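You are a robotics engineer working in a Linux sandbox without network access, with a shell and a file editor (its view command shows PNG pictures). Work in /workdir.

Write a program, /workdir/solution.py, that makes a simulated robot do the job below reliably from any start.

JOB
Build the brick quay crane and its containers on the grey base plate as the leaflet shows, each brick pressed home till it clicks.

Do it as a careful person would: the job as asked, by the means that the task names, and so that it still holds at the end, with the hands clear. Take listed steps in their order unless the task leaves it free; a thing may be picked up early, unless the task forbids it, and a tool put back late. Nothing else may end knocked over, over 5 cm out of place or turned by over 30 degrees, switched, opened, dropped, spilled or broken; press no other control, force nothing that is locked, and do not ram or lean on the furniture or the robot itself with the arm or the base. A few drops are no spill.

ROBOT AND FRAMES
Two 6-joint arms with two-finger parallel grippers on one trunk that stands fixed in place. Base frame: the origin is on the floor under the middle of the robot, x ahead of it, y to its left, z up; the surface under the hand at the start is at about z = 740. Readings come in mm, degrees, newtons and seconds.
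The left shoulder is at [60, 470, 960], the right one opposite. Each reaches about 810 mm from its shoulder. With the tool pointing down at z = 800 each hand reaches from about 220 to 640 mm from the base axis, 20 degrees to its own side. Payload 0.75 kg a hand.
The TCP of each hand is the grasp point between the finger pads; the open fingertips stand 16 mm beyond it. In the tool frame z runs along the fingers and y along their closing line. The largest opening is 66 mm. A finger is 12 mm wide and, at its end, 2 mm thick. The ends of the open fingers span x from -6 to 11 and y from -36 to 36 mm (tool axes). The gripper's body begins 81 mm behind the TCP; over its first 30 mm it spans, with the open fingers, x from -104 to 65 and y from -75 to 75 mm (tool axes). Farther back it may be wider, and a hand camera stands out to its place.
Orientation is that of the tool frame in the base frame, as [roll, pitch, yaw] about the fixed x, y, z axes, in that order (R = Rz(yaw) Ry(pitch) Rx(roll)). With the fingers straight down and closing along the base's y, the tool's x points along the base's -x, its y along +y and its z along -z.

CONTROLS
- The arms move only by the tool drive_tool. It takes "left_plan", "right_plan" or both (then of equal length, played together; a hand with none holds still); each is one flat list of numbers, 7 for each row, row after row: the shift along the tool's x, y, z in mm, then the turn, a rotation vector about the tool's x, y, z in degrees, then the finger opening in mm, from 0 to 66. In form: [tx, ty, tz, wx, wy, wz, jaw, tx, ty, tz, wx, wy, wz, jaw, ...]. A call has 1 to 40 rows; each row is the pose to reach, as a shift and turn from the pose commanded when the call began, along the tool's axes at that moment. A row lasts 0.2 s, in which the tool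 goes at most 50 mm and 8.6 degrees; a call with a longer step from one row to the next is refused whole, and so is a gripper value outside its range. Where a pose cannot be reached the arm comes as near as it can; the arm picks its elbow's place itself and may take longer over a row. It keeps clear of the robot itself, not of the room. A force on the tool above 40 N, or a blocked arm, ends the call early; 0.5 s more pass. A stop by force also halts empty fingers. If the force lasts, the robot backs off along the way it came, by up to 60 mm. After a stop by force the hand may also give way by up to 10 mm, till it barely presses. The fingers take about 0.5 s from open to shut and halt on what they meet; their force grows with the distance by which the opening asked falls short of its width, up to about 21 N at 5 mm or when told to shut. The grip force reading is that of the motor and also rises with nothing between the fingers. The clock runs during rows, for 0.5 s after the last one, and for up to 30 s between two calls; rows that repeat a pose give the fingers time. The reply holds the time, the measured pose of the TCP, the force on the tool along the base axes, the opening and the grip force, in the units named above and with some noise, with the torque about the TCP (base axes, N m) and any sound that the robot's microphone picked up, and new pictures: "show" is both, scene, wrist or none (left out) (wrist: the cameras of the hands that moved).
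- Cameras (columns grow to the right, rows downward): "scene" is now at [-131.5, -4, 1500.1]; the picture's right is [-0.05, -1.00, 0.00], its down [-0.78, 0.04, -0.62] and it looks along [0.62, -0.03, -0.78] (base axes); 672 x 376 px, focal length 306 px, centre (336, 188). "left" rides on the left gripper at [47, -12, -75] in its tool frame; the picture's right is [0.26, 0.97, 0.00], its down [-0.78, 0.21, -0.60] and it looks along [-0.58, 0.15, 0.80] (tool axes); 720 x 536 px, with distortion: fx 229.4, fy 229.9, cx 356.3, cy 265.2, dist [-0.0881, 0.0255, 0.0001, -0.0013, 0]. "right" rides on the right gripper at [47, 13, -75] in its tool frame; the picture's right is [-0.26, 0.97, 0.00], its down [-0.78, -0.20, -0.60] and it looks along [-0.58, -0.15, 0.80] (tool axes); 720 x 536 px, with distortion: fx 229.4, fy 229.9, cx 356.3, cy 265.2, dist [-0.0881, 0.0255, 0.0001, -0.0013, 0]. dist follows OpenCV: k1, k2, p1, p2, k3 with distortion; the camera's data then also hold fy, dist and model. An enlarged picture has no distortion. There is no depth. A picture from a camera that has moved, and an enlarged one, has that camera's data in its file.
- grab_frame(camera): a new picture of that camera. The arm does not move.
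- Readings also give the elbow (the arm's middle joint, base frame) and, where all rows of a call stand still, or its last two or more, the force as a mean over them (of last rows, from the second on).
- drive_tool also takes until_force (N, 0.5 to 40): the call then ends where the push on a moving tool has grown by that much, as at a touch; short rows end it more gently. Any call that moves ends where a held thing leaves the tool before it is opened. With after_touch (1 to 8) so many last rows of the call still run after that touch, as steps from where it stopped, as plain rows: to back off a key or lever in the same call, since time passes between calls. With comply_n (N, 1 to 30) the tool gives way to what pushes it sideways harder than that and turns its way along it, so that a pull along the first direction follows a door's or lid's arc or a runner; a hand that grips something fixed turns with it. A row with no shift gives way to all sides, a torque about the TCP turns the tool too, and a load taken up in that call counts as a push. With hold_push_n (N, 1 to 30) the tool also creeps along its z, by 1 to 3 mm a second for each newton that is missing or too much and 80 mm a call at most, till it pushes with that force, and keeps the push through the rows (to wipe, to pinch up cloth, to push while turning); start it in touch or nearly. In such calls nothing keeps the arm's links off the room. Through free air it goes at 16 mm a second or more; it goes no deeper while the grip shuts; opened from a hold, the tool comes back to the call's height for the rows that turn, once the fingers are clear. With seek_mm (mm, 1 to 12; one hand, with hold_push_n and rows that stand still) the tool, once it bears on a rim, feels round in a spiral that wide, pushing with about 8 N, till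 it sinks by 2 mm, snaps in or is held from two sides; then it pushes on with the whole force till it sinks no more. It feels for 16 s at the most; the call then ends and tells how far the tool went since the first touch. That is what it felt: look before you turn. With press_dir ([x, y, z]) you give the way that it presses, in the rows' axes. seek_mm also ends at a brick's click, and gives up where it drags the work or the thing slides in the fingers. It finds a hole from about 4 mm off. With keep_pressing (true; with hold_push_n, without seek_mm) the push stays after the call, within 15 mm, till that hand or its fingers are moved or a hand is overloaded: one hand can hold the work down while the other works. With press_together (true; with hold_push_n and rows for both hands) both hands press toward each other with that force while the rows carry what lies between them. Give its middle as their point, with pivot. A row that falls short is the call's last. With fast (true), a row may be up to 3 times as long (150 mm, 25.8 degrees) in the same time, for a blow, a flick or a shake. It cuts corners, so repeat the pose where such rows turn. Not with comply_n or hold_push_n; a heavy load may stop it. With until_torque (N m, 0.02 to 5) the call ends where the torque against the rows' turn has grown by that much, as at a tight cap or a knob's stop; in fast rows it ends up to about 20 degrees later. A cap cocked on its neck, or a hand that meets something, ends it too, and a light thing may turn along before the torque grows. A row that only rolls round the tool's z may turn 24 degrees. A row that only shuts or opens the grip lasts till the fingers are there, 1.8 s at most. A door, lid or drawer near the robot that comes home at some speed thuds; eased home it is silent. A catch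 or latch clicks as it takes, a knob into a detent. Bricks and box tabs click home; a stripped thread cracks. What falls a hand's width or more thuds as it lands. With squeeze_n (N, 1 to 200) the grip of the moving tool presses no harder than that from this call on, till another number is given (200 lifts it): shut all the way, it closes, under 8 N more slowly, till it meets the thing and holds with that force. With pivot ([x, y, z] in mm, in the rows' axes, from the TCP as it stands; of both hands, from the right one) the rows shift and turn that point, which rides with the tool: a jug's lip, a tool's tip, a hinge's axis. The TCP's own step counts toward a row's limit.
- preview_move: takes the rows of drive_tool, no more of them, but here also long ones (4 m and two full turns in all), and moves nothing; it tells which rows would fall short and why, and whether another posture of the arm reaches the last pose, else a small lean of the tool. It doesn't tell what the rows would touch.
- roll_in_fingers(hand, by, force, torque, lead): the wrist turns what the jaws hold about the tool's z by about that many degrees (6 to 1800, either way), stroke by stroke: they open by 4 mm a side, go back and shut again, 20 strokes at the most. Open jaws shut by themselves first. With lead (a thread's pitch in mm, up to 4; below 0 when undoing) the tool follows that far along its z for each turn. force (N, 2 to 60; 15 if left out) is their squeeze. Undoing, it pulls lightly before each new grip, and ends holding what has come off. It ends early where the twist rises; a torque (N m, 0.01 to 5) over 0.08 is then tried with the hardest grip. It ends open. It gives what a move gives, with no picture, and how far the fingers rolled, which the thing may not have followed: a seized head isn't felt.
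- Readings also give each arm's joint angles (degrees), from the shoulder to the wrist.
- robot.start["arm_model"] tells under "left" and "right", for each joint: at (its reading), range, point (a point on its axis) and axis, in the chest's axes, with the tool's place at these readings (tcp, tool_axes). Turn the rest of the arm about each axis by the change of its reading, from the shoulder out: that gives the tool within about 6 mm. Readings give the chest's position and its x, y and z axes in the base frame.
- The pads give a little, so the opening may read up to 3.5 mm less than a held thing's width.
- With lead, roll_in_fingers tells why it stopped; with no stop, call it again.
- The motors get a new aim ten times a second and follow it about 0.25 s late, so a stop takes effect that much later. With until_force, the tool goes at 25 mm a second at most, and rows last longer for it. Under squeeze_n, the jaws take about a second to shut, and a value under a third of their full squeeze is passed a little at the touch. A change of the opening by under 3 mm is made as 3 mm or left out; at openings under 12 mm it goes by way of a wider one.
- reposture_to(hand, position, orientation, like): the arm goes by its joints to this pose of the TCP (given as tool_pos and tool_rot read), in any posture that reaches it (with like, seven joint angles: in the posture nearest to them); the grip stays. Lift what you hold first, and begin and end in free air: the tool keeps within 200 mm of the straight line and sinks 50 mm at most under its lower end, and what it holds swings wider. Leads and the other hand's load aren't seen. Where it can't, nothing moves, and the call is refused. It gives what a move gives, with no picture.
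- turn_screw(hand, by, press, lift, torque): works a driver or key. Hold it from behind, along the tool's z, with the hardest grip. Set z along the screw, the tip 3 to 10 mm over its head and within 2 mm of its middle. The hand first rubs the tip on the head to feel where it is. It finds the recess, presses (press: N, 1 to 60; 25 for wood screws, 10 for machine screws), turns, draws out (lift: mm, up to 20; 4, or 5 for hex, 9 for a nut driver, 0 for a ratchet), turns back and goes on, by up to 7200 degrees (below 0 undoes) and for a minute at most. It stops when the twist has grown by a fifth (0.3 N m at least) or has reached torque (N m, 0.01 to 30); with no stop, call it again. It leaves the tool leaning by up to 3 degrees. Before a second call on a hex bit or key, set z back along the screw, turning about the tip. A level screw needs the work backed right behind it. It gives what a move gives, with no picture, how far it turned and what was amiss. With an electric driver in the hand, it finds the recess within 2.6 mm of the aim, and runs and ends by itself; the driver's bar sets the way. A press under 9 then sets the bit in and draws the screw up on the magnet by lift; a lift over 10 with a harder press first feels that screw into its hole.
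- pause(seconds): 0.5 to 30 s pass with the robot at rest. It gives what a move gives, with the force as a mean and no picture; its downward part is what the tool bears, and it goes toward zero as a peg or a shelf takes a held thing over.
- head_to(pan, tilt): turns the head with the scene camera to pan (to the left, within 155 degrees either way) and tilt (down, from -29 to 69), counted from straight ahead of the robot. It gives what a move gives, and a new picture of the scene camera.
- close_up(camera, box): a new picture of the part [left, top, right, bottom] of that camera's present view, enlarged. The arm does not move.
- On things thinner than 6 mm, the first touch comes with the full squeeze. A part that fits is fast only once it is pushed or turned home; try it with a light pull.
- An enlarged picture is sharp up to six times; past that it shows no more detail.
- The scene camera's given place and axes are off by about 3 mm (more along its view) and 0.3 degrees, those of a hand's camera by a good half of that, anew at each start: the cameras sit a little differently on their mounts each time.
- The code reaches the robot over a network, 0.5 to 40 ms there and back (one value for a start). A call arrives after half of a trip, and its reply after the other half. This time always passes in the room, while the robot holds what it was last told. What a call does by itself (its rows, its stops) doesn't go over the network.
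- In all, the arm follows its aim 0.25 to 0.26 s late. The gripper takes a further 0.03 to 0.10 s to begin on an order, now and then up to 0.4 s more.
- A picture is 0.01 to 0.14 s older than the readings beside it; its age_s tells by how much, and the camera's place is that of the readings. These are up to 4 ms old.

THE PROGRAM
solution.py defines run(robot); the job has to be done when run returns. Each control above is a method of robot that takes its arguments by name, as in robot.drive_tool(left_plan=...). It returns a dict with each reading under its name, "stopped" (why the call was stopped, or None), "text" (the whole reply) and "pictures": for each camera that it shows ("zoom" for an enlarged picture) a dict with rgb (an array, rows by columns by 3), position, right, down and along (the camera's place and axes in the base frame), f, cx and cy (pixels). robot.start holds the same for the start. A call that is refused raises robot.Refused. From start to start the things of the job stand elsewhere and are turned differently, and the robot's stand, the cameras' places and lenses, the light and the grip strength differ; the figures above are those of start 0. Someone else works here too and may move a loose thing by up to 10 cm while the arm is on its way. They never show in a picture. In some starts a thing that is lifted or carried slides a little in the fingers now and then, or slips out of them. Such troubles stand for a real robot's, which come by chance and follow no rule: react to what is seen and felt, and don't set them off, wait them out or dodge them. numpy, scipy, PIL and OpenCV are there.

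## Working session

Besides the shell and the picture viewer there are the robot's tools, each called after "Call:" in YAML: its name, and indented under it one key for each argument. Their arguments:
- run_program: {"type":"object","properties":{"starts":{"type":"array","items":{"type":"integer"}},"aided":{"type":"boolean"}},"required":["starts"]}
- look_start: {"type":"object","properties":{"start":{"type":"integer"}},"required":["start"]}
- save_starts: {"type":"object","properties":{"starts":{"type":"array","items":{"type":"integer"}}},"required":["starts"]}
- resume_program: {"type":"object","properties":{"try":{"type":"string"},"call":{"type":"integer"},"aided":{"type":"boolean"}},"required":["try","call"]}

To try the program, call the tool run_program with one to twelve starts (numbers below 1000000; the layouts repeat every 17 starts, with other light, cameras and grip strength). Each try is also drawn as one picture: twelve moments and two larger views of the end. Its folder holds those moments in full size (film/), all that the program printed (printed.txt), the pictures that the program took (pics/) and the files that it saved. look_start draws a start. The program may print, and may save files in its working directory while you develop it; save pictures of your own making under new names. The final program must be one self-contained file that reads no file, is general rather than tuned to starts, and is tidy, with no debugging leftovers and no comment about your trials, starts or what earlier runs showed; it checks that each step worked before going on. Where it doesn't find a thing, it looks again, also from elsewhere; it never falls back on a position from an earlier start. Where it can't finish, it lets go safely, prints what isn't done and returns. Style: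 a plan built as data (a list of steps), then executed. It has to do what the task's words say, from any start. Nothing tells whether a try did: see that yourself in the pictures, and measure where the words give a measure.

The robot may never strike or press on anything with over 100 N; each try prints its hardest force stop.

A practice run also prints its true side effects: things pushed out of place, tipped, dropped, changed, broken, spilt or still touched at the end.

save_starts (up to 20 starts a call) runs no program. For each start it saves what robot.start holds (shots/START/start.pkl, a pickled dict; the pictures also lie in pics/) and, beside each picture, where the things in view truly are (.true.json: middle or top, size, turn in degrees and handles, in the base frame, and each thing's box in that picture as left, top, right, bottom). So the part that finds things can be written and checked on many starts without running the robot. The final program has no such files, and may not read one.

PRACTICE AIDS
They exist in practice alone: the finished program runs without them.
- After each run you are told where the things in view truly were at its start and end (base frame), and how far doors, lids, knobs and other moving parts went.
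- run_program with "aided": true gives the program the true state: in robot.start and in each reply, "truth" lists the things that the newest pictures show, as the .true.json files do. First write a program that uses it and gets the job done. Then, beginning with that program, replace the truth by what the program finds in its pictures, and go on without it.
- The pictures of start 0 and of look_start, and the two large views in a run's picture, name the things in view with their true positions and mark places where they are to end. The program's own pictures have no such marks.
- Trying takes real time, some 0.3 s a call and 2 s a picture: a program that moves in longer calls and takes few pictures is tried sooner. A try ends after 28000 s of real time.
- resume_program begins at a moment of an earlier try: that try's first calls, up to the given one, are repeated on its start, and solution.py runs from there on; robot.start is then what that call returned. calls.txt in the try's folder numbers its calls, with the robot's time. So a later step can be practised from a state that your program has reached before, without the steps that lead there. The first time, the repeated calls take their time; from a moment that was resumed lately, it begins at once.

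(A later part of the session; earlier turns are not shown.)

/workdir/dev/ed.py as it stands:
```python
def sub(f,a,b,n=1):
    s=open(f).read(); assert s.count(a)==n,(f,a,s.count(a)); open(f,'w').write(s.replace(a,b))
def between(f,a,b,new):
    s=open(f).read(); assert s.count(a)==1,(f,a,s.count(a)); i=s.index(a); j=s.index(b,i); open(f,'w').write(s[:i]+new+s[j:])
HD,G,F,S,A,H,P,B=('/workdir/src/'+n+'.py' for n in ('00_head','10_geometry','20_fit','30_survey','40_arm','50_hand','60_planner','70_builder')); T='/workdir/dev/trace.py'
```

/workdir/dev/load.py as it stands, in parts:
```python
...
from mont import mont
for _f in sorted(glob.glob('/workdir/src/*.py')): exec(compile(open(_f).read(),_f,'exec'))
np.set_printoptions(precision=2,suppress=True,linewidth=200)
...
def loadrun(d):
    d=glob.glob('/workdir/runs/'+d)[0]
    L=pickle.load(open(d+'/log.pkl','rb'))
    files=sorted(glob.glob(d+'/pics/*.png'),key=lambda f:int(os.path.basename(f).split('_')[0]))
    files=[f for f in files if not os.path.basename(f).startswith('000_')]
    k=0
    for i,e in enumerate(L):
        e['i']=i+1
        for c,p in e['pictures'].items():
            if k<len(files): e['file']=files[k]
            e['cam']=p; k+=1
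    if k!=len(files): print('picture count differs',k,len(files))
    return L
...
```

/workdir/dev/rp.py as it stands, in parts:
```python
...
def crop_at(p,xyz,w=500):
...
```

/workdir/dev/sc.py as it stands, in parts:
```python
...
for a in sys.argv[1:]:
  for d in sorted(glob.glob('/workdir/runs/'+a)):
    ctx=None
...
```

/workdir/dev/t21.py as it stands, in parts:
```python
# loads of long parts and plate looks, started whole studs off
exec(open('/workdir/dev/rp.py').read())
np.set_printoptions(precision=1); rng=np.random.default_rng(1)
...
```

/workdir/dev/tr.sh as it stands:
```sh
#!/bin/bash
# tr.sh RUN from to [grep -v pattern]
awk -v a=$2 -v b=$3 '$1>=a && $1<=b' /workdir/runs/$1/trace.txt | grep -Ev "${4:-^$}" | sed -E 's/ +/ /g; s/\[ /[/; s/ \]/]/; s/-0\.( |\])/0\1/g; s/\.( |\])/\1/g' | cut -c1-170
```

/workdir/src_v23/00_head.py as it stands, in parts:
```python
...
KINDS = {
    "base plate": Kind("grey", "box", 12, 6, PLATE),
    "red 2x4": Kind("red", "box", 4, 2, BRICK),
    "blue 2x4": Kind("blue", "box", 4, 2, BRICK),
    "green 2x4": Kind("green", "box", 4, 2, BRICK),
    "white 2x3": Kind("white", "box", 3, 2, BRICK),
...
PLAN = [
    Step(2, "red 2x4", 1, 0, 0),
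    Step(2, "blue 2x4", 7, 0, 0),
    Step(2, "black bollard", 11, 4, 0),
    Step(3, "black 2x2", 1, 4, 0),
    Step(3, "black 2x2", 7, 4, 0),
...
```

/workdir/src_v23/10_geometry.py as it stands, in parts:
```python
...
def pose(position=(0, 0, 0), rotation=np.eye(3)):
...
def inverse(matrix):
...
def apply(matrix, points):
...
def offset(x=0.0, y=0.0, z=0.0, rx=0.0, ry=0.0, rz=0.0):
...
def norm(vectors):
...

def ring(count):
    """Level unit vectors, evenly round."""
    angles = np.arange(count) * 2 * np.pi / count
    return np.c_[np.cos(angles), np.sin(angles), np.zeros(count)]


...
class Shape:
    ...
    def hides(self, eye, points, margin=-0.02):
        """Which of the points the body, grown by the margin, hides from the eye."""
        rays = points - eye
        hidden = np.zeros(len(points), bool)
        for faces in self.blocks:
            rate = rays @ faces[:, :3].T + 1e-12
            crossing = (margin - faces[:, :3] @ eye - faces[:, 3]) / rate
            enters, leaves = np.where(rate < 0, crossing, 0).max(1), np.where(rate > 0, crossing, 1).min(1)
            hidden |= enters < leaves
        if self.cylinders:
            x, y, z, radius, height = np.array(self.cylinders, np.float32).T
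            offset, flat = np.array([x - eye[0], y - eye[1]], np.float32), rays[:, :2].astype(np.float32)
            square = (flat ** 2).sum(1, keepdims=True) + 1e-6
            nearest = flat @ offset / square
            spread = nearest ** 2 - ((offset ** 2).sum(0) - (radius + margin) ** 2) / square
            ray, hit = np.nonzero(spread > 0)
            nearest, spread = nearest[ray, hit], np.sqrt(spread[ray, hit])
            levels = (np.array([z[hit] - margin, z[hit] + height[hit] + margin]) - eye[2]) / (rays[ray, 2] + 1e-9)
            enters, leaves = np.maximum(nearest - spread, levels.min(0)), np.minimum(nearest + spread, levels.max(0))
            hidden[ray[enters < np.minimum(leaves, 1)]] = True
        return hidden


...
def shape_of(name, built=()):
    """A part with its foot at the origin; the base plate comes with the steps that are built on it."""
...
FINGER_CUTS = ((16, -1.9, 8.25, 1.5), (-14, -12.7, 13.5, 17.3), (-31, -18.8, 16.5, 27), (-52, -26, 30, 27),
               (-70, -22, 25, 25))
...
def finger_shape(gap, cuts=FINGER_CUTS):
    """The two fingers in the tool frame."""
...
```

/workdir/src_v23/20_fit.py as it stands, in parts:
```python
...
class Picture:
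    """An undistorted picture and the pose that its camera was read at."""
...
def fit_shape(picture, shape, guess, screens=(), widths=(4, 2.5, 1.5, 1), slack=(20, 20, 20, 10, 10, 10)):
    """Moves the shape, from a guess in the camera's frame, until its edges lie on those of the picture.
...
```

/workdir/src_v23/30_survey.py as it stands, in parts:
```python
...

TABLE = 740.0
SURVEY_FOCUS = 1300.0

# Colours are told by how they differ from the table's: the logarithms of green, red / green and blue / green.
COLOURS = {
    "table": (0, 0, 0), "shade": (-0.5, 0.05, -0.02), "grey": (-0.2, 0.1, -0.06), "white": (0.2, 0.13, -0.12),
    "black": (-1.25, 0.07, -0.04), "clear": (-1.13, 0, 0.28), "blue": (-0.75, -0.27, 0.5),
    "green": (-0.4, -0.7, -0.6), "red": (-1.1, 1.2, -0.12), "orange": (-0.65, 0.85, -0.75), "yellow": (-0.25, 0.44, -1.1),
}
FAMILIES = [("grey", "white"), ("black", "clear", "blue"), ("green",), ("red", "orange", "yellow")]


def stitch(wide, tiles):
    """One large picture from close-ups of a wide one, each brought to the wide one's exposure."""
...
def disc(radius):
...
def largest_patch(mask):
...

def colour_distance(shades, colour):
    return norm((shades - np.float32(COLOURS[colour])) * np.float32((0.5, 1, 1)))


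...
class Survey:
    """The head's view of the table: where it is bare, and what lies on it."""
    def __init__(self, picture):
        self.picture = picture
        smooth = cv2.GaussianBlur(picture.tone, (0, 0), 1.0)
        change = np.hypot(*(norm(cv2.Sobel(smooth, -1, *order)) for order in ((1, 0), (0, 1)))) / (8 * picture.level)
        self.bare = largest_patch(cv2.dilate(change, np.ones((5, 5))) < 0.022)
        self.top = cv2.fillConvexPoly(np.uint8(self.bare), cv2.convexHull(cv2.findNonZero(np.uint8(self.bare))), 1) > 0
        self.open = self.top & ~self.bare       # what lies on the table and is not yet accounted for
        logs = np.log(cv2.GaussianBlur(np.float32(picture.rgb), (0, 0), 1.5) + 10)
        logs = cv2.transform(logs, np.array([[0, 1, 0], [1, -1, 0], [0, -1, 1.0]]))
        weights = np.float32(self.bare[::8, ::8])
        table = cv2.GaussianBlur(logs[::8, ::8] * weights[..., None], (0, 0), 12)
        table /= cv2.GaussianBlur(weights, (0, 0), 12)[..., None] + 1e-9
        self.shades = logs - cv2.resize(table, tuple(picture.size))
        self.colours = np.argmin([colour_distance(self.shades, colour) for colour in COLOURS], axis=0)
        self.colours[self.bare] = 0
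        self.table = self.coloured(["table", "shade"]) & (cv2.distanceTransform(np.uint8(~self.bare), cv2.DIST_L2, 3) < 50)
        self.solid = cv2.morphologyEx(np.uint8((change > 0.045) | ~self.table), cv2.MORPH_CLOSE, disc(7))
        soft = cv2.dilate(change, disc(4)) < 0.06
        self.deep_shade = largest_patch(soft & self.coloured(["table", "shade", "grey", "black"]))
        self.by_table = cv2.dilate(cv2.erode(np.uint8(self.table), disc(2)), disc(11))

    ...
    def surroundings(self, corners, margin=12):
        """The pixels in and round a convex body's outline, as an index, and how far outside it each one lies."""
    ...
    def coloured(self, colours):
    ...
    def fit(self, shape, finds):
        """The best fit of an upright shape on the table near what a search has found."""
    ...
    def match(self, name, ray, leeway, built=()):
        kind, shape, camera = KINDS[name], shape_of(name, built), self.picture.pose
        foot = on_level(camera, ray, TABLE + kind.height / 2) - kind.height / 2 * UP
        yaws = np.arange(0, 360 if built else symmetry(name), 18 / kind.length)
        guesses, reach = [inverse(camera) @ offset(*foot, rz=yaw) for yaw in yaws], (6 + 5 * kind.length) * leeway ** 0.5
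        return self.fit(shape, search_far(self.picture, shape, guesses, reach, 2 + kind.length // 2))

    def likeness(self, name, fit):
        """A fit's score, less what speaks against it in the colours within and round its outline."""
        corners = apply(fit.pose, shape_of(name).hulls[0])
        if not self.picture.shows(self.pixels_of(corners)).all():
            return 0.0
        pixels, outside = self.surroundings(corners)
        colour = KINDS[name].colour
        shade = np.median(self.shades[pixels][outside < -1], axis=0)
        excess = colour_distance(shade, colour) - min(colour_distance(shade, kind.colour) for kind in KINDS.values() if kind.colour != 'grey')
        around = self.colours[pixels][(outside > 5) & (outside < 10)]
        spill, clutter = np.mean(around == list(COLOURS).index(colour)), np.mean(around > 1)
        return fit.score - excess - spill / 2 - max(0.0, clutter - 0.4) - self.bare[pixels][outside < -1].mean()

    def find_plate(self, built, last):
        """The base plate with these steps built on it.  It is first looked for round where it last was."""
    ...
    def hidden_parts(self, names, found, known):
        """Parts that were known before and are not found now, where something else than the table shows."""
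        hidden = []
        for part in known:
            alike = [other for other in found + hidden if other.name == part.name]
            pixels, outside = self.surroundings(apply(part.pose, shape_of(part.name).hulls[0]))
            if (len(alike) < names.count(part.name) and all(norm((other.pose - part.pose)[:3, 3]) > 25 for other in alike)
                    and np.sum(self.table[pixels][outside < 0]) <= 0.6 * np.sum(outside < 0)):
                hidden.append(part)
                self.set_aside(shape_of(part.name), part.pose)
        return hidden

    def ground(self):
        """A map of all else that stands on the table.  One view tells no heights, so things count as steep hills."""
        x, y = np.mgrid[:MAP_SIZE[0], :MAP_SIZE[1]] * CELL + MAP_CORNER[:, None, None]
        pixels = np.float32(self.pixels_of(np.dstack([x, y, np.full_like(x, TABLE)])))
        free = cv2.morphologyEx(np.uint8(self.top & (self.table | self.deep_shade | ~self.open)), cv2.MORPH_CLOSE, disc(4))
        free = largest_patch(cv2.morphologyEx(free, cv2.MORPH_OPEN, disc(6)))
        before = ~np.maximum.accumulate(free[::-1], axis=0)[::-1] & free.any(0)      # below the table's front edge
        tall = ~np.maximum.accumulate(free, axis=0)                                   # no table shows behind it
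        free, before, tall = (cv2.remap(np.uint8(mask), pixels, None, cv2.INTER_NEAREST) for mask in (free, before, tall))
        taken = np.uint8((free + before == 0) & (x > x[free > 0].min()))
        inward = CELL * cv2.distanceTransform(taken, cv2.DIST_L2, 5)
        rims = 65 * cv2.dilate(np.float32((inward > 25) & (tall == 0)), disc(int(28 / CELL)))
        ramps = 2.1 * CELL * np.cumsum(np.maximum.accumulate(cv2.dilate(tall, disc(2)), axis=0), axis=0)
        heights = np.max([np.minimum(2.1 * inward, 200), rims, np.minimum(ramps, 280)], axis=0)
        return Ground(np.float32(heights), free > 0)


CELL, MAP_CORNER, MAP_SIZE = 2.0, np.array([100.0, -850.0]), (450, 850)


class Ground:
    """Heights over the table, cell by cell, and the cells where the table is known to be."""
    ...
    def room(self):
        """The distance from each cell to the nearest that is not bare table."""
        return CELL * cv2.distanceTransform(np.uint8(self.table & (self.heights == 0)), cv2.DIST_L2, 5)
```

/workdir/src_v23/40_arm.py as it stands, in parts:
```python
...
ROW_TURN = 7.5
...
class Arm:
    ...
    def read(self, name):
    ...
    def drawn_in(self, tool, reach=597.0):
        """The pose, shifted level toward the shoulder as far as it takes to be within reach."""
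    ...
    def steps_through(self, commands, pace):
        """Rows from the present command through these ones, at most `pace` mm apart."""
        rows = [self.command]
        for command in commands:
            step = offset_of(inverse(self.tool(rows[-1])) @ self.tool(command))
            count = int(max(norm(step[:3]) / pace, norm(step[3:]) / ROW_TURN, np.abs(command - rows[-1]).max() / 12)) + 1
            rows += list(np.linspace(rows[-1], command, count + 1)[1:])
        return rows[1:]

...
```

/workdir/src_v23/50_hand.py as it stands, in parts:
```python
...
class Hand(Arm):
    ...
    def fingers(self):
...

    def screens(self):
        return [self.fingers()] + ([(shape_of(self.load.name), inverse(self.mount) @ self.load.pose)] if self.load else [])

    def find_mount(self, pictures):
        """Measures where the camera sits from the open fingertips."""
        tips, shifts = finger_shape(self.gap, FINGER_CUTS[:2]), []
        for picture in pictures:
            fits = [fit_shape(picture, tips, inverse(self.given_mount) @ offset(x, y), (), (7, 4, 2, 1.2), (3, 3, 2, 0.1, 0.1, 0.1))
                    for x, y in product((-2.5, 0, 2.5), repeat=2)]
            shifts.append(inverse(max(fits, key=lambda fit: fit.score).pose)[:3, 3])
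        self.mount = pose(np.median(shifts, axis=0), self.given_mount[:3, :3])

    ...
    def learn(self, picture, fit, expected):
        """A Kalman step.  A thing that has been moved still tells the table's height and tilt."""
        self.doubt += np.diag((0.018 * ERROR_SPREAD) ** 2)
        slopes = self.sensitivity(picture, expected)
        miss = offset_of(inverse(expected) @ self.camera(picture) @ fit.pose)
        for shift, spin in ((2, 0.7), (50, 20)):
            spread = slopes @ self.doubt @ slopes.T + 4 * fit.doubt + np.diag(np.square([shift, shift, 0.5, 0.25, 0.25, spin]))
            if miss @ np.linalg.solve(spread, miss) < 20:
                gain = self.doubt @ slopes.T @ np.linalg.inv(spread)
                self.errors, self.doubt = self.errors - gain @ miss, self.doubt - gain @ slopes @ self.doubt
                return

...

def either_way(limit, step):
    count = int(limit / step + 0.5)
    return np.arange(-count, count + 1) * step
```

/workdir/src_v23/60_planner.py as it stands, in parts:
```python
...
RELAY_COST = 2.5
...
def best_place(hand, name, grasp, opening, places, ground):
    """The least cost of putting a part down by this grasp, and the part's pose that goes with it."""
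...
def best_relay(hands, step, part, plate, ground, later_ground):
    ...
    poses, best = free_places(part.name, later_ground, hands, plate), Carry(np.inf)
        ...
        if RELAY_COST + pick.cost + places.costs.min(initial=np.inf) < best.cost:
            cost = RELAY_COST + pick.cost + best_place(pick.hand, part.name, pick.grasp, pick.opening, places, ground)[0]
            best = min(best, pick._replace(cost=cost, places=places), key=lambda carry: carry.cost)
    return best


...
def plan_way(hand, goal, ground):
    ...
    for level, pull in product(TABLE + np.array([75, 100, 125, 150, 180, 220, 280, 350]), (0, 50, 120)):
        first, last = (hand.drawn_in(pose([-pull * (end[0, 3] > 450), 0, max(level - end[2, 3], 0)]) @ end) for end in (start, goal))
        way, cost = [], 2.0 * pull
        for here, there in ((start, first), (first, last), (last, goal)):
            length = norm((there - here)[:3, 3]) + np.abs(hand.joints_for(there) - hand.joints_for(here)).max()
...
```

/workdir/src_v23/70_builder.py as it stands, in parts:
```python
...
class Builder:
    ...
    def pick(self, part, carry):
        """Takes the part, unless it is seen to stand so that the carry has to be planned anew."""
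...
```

View /tmp/a.png

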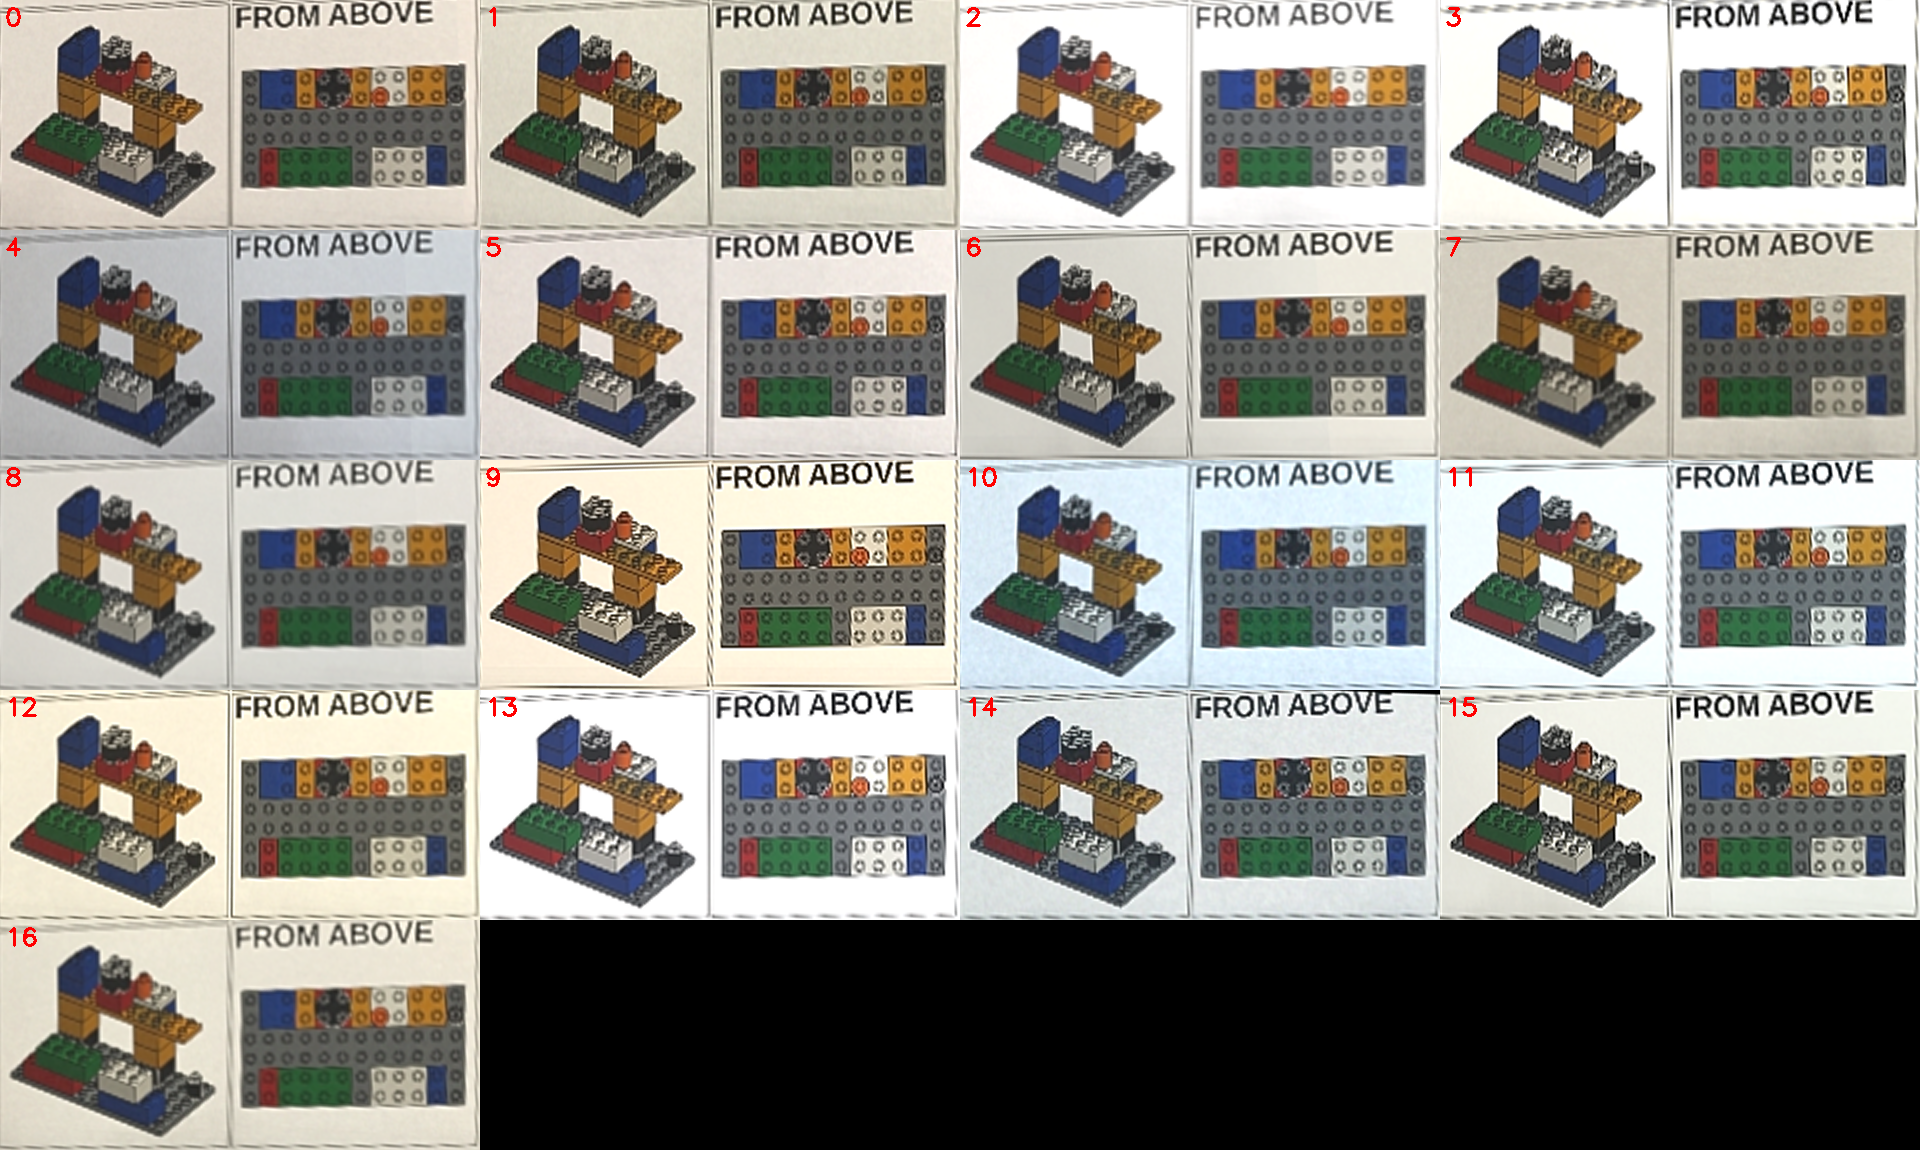

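```bash
cd /workdir && cat > dev/ends.py <<'EOF'
# montage of the finished cranes, from the last head survey of each run (works without log.pkl)
exec(open('/workdir/dev/rp.py').read())
def pic(f): return Picture(dict(json.load(open(f[:-4]+'.json')),rgb=cv2.imread(f)[:,:,::-1]))
out=[]
for a in sys.argv[1:]:
  for d in sorted(glob.glob('/workdir/runs/'+a)):
    files=sorted(glob.glob(d+'/pics/*.png'),key=lambda f:int(os.path.basename(f).split('_')[0]))
    k=max(i for i,f in enumerate(files) if f.endswith('scene.png'))
    p=stitch(pic(files[k]),[pic(f) for f in files[k+1:k+7]]); s=Survey(p); T=s.find_plate(tuple(PLAN),None)
    if T is None: print(d,'no plate'); continue
    im=cv2.resize(crop_at(p,T[:3,3]+(0,0,45),380),(480,360),interpolation=cv2.INTER_CUBIC); cv2.putText(im,d.split('/')[-1],(5,22),0,0.7,(255,0,0),2); out.append(im)
while len(out)%4: out.append(out[0]*0)
cv2.imwrite('/tmp/a.png',np.vstack([np.hstack(out[i:i+4]) for i in range(0,len(out),4)])[...,::-1])
EOF
ls runs/023_start51/pics | tail -8; cat runs/023_start51/pics/$(ls runs/023_start51/pics | grep json | tail -1) | head -c 600; time python3 dev/ends.py '023*'
```

```text
669_zoom.json
669_zoom.png
670_zoom.json
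670_zoom.png
671_zoom.json
671_zoom.png
672_zoom.json
672_zoom.png
{"position": [-132.2, -7.8, 1499.5], "right": [-0.1037, -0.9946, 0.0], "down": [-0.7834, 0.0817, -0.6161], "along": [0.6128, -0.0639, -0.7876], "f": 1293.9, "cx": -313.3, "cy": 6.1, "age_s": 0.129}
Still running in the background as job /tmp/bash_jobs.1000/9e4cd170312e (pid 8610).
```

View /tmp/a.png

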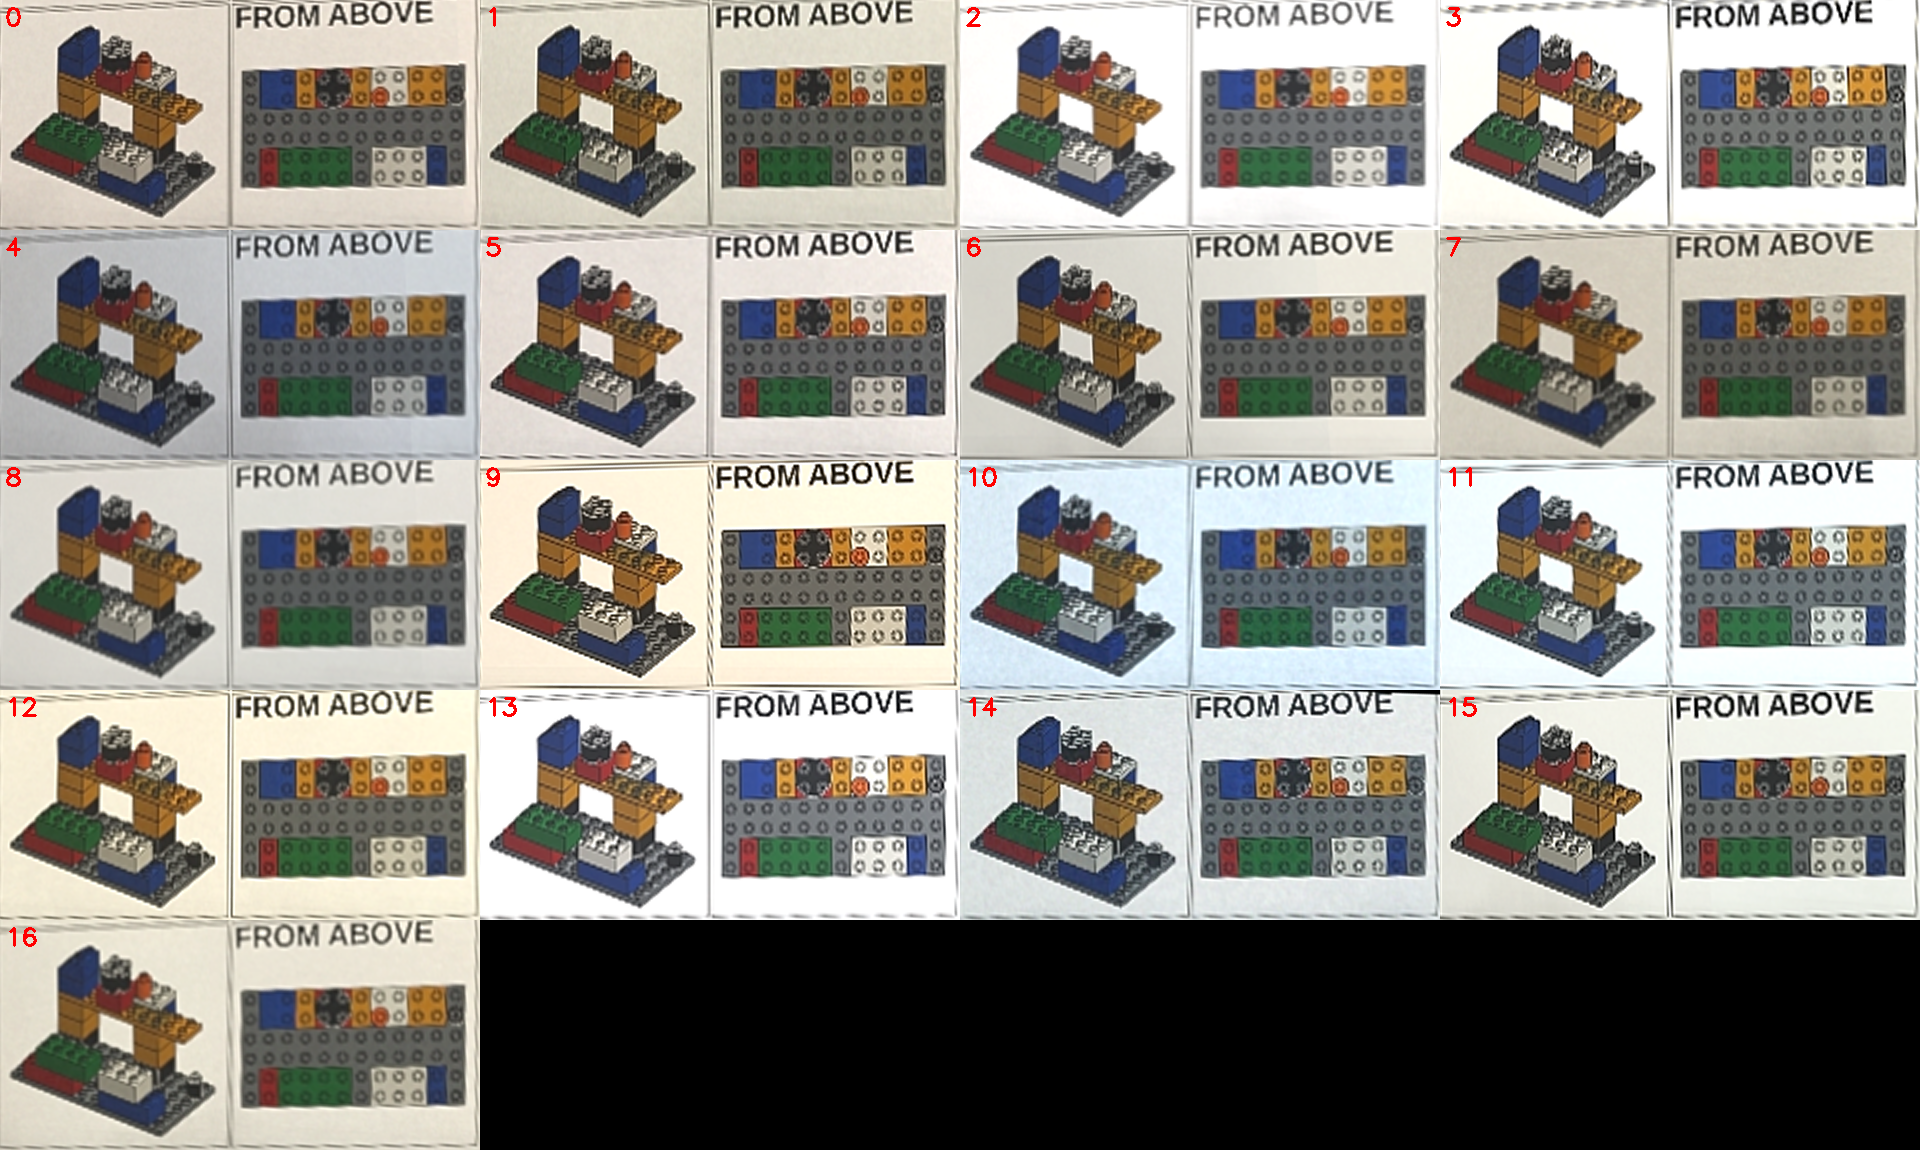

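```bash
cat /tmp/bash_jobs.1000/9e4cd170312e/stdout | tail -3; cat /tmp/bash_jobs.1000/9e4cd170312e/stderr
```

```text
672_zoom.json
672_zoom.png
{"position": [-132.2, -7.8, 1499.5], "right": [-0.1037, -0.9946, 0.0], "down": [-0.7834, 0.0817, -0.6161], "along": [0.6128, -0.0639, -0.7876], "f": 1293.9, "cx": -313.3, "cy": 6.1, "age_s": 0.129}/workdir/runs/023_start55 no plate

real	13m43.043s
user	26m34.308s
sys	0m3.325s
```

View /tmp/a.png

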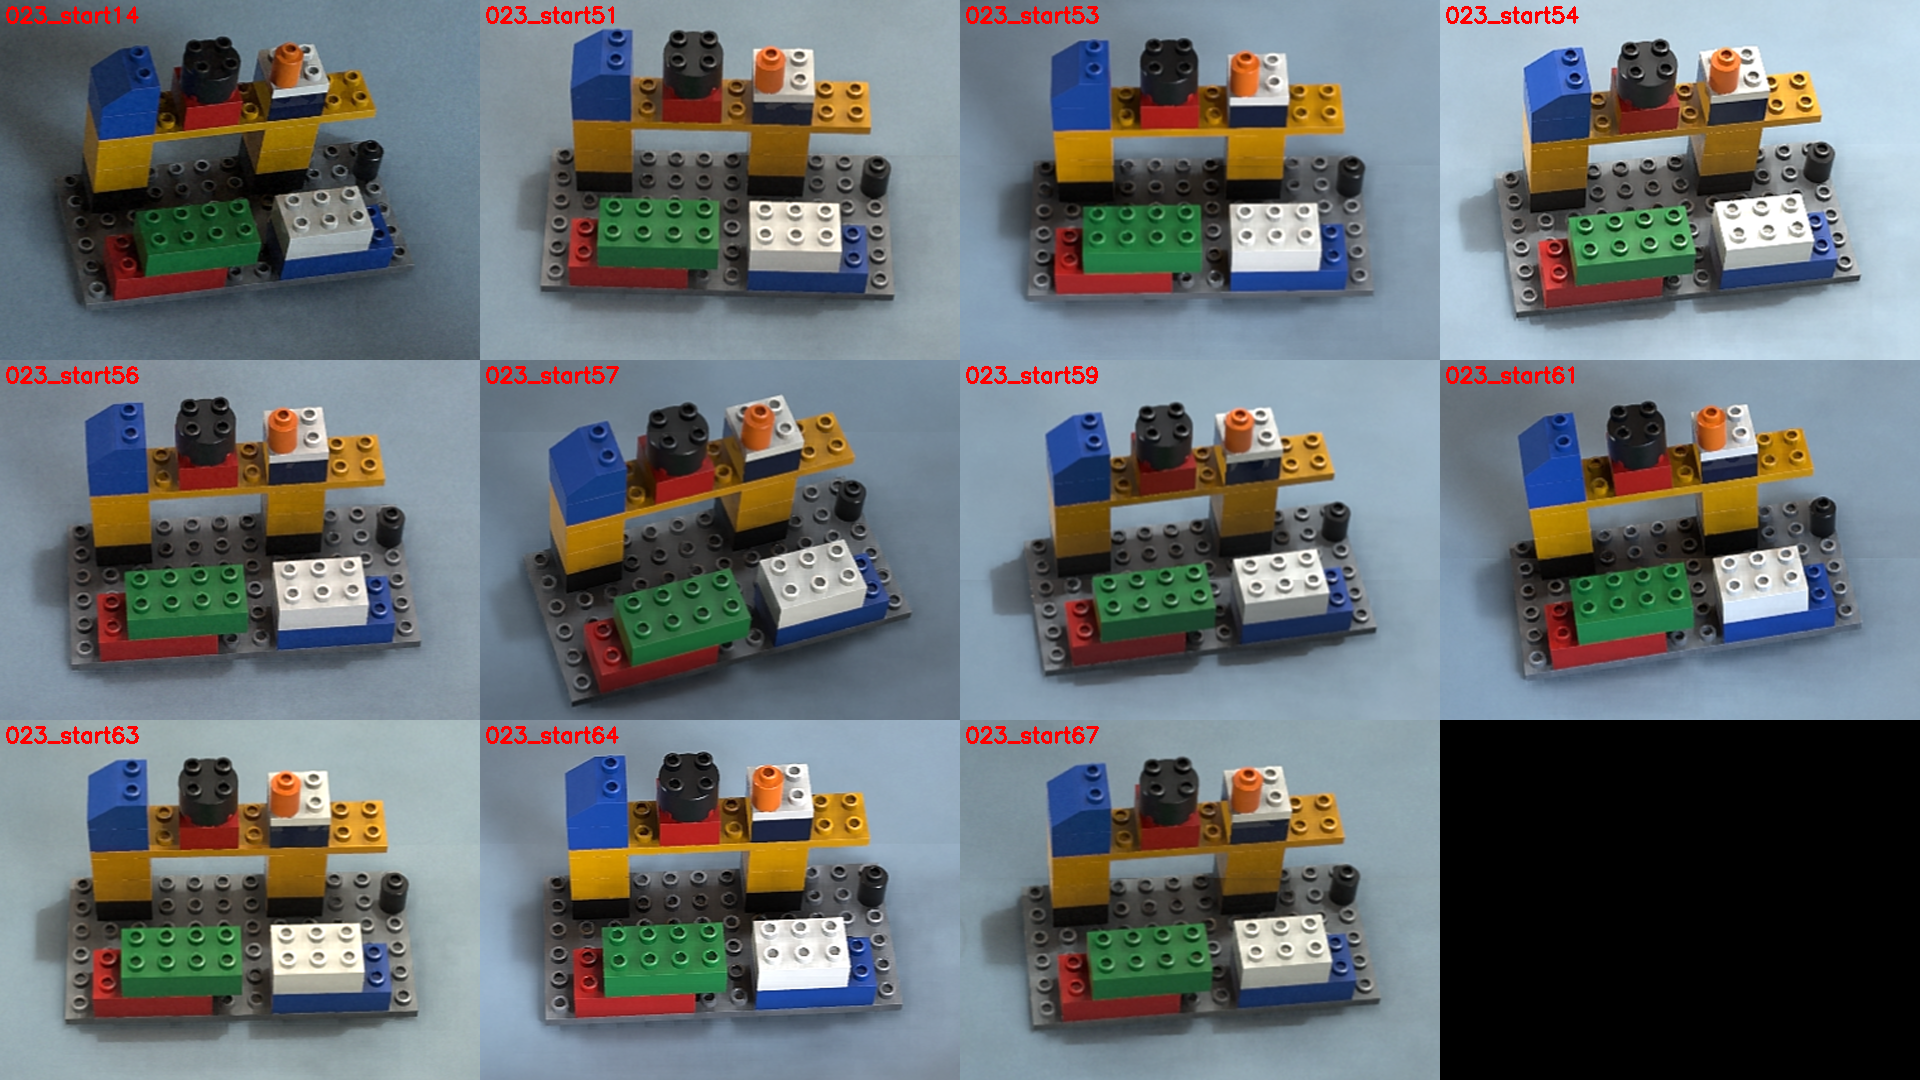

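```bash
cd /workdir && cat > dev/ends.py <<'EOF'
# montage of the finished cranes, from the last head survey of each run (works without log.pkl): centred on the green brick
exec(open('/workdir/dev/rp.py').read())
def pic(f): return Picture(dict(json.load(open(f[:-4]+'.json')),rgb=cv2.imread(f)[:,:,::-1]))
out=[]
for a in sys.argv[1:]:
  for d in sorted(glob.glob('/workdir/runs/'+a)):
    files=sorted(glob.glob(d+'/pics/*.png'),key=lambda f:int(os.path.basename(f).split('_')[0]))
    k=max(i for i,f in enumerate(files) if f.endswith('scene.png'))
    p=stitch(pic(files[k]),[pic(f) for f in files[k+1:k+7]]); s=Survey(p)
    near=lambda c:cv2.GaussianBlur(np.float32(s.coloured([c])&s.top),(0,0),40)
    w=near('green')*near('yellow')*near('red')*near('blue'); y,x=np.unravel_index(w.argmax(),w.shape)
    im=cv2.resize(cv2.getRectSubPix(p.rgb,(400,300),(float(x+50),float(y-10))),(440,330),interpolation=cv2.INTER_CUBIC); cv2.putText(im,d.split('/')[-1],(5,22),0,0.7,(255,0,0),2); out.append(im)
n=min(4,len(out))
while len(out)%n: out.append(out[0]*0)
cv2.imwrite('/tmp/a.png',np.vstack([np.hstack(out[i:i+n]) for i in range(0,len(out),n)])[...,::-1])
EOF
time python3 dev/ends.py '023_start55'; cat src/*.py > /tmp/all.py; awk 'length>120{print FILENAME":"FNR": "length}' src/*.py; python3 -m pyflakes /tmp/all.py; python3 -m pycodestyle --max-line-length=120 /tmp/all.py | head; python3 --version; sed -n 125,150p <(grep -n '' runs/023_start56/trace.txt) | head -0; dev/tr.sh 023_start56 132 152
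```

```text
src/30_survey.py:10: 122
src/30_survey.py:85: 123
src/30_survey.py:144: 121
src/30_survey.py:155: 142
src/30_survey.py:210: 122
src/30_survey.py:220: 123
src/30_survey.py:224: 122
src/40_arm.py:175: 121
src/50_hand.py:38: 123
src/50_hand.py:44: 132
src/50_hand.py:61: 127
src/60_planner.py:1: 121
src/60_planner.py:145: 121
src/60_planner.py:194: 133
Python 3.13.15
 132 descend miss [-1.1 0.5 -0.4] Fz 4.80
 134 put [298.9 -159.5 75.1]
 134 pick right black 2x2 [298.9 -159.5 165.1] lean 0 roll 0 twist -0 open 48 cost 0.0
 139 locate 0.83 230 [0.6 0.4 0 0 0 0.1]
 140 descend miss [-0.2 0.8 0] Fz 3.90
 141 locate 0.06 229 [-3.2 1.5 0 0 0 -0.8]
 141 !!!! pick the black 2x2 is not where it was
 151 survey plate [398 -72 -89.5] loose 15 built 4
 151 == STEP 4 black 2x2 t=286
 151 pick right black 2x2 [287.6 -260.2 169.3] lean 0 roll 0 twist -0 open 48 cost 0.0
real	0m3.598s
user	0m3.113s
sys	0m0.483s
python3.13: No module named pyflakes
python3.13: No module named pycodestyle
```

View /tmp/a.png

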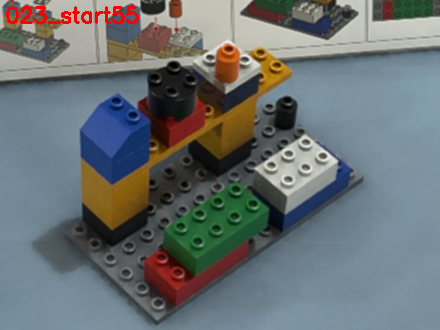

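```bash
cd /workdir && cat > /tmp/e1.py <<'EOF'
exec(open('/workdir/dev/ed.py').read())
import re,glob
# section rules of one length
for f in sorted(glob.glob('/workdir/src/*.py')):
    s=open(f).read()
    s=re.sub(r'^# -{20,} (.*)$',lambda m:'# '+'-'*80+' '+m[1],s,flags=re.M)
    open(f,'w').write(s)
# either_way -> geometry
sub(H,'''

def either_way(limit, step):
    count = int(limit / step + 0.5)
    return np.arange(-count, count + 1) * step
''','')
sub(G,'''def ring(count):''','''def either_way(limit, step):
    """Whole steps from about -limit to about limit."""
    count = int(limit / step + 0.5)
    return np.arange(-count, count + 1) * step


def ring(count):''')
sub(G,'''            offset, flat = np.array([x - eye[0], y - eye[1]], np.float32), rays[:, :2].astype(np.float32)
            square = (flat ** 2).sum(1, keepdims=True) + 1e-6
            nearest = flat @ offset / square
            spread = nearest ** 2 - ((offset ** 2).sum(0) - (radius + margin) ** 2) / square
''','''            centres, flat = np.array([x - eye[0], y - eye[1]], np.float32), rays[:, :2].astype(np.float32)
            square = (flat ** 2).sum(1, keepdims=True) + 1e-6
            nearest = flat @ centres / square
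            spread = nearest ** 2 - ((centres ** 2).sum(0) - (radius + margin) ** 2) / square
''')
# survey
sub(S,'''    "table": (0, 0, 0), "shade": (-0.5, 0.05, -0.02), "grey": (-0.2, 0.1, -0.06), "white": (0.2, 0.13, -0.12),
    "black": (-1.25, 0.07, -0.04), "clear": (-1.13, 0, 0.28), "blue": (-0.75, -0.27, 0.5),
    "green": (-0.4, -0.7, -0.6), "red": (-1.1, 1.2, -0.12), "orange": (-0.65, 0.85, -0.75), "yellow": (-0.25, 0.44, -1.1),
''','''    "table": (0, 0, 0), "shade": (-0.5, 0.05, -0.02), "grey": (-0.2, 0.1, -0.06), "white": (0.2, 0.13, -0.12),
    "black": (-1.25, 0.07, -0.04), "clear": (-1.13, 0, 0.28), "blue": (-0.75, -0.27, 0.5), "green": (-0.4, -0.7, -0.6),
    "red": (-1.1, 1.2, -0.12), "orange": (-0.65, 0.85, -0.75), "yellow": (-0.25, 0.44, -1.1),
''')
sub(S,'''("red", "orange", "yellow")]
''','''("red", "orange", "yellow")]
PART_COLOURS = {KINDS[step.kind].colour for step in PLAN}
''')
sub(S,'''def colour_distance(''','''def depth_in(mask):
    """How many pixels deep each one lies within the mask."""
    return cv2.distanceTransform(np.uint8(mask), cv2.DIST_L2, 5)


def colour_distance(''')
sub(S,'''(cv2.distanceTransform(np.uint8(~self.bare), cv2.DIST_L2, 3) < 50)''','''(depth_in(~self.bare) < 52)''')
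sub(S,'''        guesses, reach = [inverse(camera) @ offset(*foot, rz=yaw) for yaw in yaws], (6 + 5 * kind.length) * leeway ** 0.5
''','''        guesses = [inverse(camera) @ offset(*foot, rz=yaw) for yaw in yaws]
        reach = (6 + 5 * kind.length) * np.sqrt(leeway)
''')
sub(S,'''min(colour_distance(shade, kind.colour) for kind in KINDS.values() if kind.colour != 'grey')''','''min(colour_distance(shade, other) for other in PART_COLOURS)''')
sub(S,'''            alike = [other for other in found + hidden if other.name == part.name]
            pixels, outside = self.surroundings(apply(part.pose, shape_of(part.name).hulls[0]))
            if (len(alike) < names.count(part.name) and all(norm((other.pose - part.pose)[:3, 3]) > 25 for other in alike)
                    and np.sum(self.table[pixels][outside < 0]) <= 0.6 * np.sum(outside < 0)):
''','''            distances = [norm((other.pose - part.pose)[:3, 3]) for other in found + hidden if other.name == part.name]
            pixels, outside = self.surroundings(apply(part.pose, shape_of(part.name).hulls[0]))
            covered = np.sum(self.table[pixels][outside < 0]) <= 0.6 * np.sum(outside < 0)
            if covered and len(distances) < names.count(part.name) and min(distances, default=np.inf) > 25:
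''')
between(S,'''        free = cv2.morphologyEx(np.uint8(self.top''','''        rims = 65''','''        free = np.uint8(self.top & (self.table | self.deep_shade | ~self.open))
        free = cv2.morphologyEx(free, cv2.MORPH_CLOSE, disc(4))
        free = largest_patch(cv2.morphologyEx(free, cv2.MORPH_OPEN, disc(6)))
        before = ~np.maximum.accumulate(free[::-1], axis=0)[::-1] & free.any(0)       # below the table's front edge
        tall = ~np.maximum.accumulate(free, axis=0)                                   # no table shows behind it
        free, before, tall = (cv2.remap(np.uint8(mask), pixels, None, cv2.INTER_NEAREST)
                              for mask in (free, before, tall))
        inward = CELL * depth_in((free + before == 0) & (x > x[free > 0].min()))
''')
sub(S,'''CELL * cv2.distanceTransform(np.uint8(self.table & (self.heights == 0)), cv2.DIST_L2, 5)''','''CELL * depth_in(self.table & (self.heights == 0))''')
sub(S,'''CELL, MAP_CORNER, MAP_SIZE = 2.0, np.array([100.0, -850.0]), (450, 850)


''','')
sub(S,'''TABLE = 740.0
SURVEY_FOCUS = 1300.0
''','''TABLE = 740.0
SURVEY_FOCUS = 1300.0                           # the focal length of the head's large picture, in pixels
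CELL, MAP_CORNER, MAP_SIZE = 2.0, np.array([100.0, -850.0]), (450, 850)
''')
# arm
sub(A,'''            count = int(max(norm(step[:3]) / pace, norm(step[3:]) / ROW_TURN, np.abs(command - rows[-1]).max() / 12)) + 1
            rows += list(np.linspace(rows[-1], command, count + 1)[1:])
''','''            count = max(norm(step[:3]) / pace, norm(step[3:]) / ROW_TURN, np.abs(command - rows[-1]).max() / 12)
            rows += list(np.linspace(rows[-1], command, int(count) + 2)[1:])
''')
# hand
sub(H,'''    def screens(self):
        return [self.fingers()] + ([(shape_of(self.load.name), inverse(self.mount) @ self.load.pose)] if self.load else [])
''','''    def screens(self):
        """What stands in the camera's view: the fingers and the held part."""
        load = [(shape_of(self.load.name), inverse(self.mount) @ self.load.pose)] if self.load else []
        return [self.fingers()] + load
''')
between(H,'''        tips, shifts = finger_shape''','''            shifts.append''','''        tips, shifts = finger_shape(self.gap, FINGER_CUTS[:2]), []
        guesses = [inverse(self.given_mount) @ offset(x, y) for x, y in product((-2.5, 0, 2.5), repeat=2)]
        for picture in pictures:
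            fits = [fit_shape(picture, tips, guess, (), (7, 4, 2, 1.2), (3, 3, 2, 0.1, 0.1, 0.1)) for guess in guesses]
''')
sub(H,'''            spread = slopes @ self.doubt @ slopes.T + 4 * fit.doubt + np.diag(np.square([shift, shift, 0.5, 0.25, 0.25, spin]))
''','''            leeway = np.diag(np.square([shift, shift, 0.5, 0.25, 0.25, spin]))
            spread = slopes @ self.doubt @ slopes.T + 4 * fit.doubt + leeway
''')
# planner
sub(P,'''            cost = RELAY_COST + pick.cost + best_place(pick.hand, part.name, pick.grasp, pick.opening, places, ground)[0]
            best = min(best, pick._replace(cost=cost, places=places), key=lambda carry: carry.cost)
''','''            cost, _ = best_place(pick.hand, part.name, pick.grasp, pick.opening, places, ground)
            relay = pick._replace(cost=RELAY_COST + pick.cost + cost, places=places)
            best = min(best, relay, key=lambda carry: carry.cost)
''')
sub(P,'''        first, last = (hand.drawn_in(pose([-pull * (end[0, 3] > 450), 0, max(level - end[2, 3], 0)]) @ end) for end in (start, goal))
''','''        first, last = (hand.drawn_in(pose([-pull * (end[0, 3] > 450), 0, max(level - end[2, 3], 0)]) @ end)
                       for end in (start, goal))
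''')
EOF
python3 /tmp/e1.py && awk 'length>120{print FILENAME":"FNR": "length}' src/*.py; cat > dev/lint.py <<'EOF'
import ast,glob,re,collections
src=''.join(open(f).read() for f in sorted(glob.glob('/workdir/src/*.py'))); t=ast.parse(src)
used=collections.Counter(n.id for n in ast.walk(t) if isinstance(n,ast.Name) and isinstance(n.ctx,ast.Load))
attrs=collections.Counter(n.attr for n in ast.walk(t) if isinstance(n,ast.Attribute) and isinstance(n.ctx,ast.Load))
top=set()
for n in t.body:
    names=[]
    if isinstance(n,(ast.Import,ast.ImportFrom)): names=[a.asname or a.name for a in n.names]
    elif isinstance(n,(ast.FunctionDef,ast.ClassDef)): names=[n.name]
    elif isinstance(n,ast.Assign): names=[x.id for g in n.targets for x in ast.walk(g) if isinstance(x,ast.Name)]
    top|=set(names)
    for x in names:
        if not used[x] and x!='run': print('unused',x)
    if isinstance(n,ast.ClassDef):
        for m in n.body:
            if isinstance(m,ast.FunctionDef) and not attrs[m.name] and m.name!='__init__': print('unused method',m.name)
for n in ast.walk(t):
    if isinstance(n,ast.Attribute) and isinstance(n.ctx,ast.Store) and not attrs[n.attr]: print('unused attr',n.attr)
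    if isinstance(n,ast.FunctionDef):
        st={x.id for x in ast.walk(n) if isinstance(x,ast.Name) and isinstance(x.ctx,ast.Store)}|{a.arg for a in n.args.args}
        ld={x.id for x in ast.walk(n) if isinstance(x,ast.Name) and isinstance(x.ctx,ast.Load)}
        for x in st-ld-{'_','self'}: print('unused local',n.name,x)
        for x in st&top: print('shadows',n.name,x)
for i,l in enumerate(src.split('\n')):
    if len(l)>120 or l!=l.rstrip(): print('line',i+1,len(l))
print('blank runs',[src[:m.start()].count('\n') for m in re.finditer(r'\n{4,}',src)],'lines',src.count('\n'))
EOF
python3 dev/lint.py; for f in src/*.py; do echo $f; tail -c 60 $f | od -c | tail -3; done | head -40
```

```text
unused tilt_of
blank runs [] lines 1789
src/00_head.py
0000040   M   _   T   O   P       +       B   R   I   C   K       +    
0000060   P   L   A   T   E   )   ,  \n   ]  \n  \n  \n
0000074
src/10_geometry.py
0000040   O   D   Y   _   P   O   I   N   T   S   )       *       (   1
0000060   ,       1   ,       0   )   ]   )  \n  \n  \n
0000074
src/20_fit.py
0000040   a       f   i   t   :       -   f   i   t   .   s   c   o   r
0000060   e   )   [   :   k   e   e   p   ]  \n  \n  \n
0000074
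src/30_survey.py
0000040   l   e       &       (   s   e   l   f   .   h   e   i   g   h
0000060   t   s       =   =       0   )   )  \n  \n  \n
0000074
src/40_arm.py
0000040   .   p   l   a   y   (   [   s   e   l   f   .   c   o   m   m
0000060   a   n   d   ]       *       2   )  \n  \n  \n
0000074
src/50_hand.py
0000040   e   l   f   .   g   a   p   )   ,       0   )   )   [   :   ,
0000060       2   ]   .   m   i   n   (   )  \n  \n  \n
0000074
src/60_planner.py
0000040   e   y   =   l   a   m   b   d   a       w   a   y   :       w
0000060   a   y   [   0   ]   )   [   1   ]  \n  \n  \n
0000074
src/70_builder.py
0000040   p   a   n   e   l   }   )   "       f   o   r       s   t   e
0000060   p       i   n       l   e   f   t   )   )  \n
0000074
```

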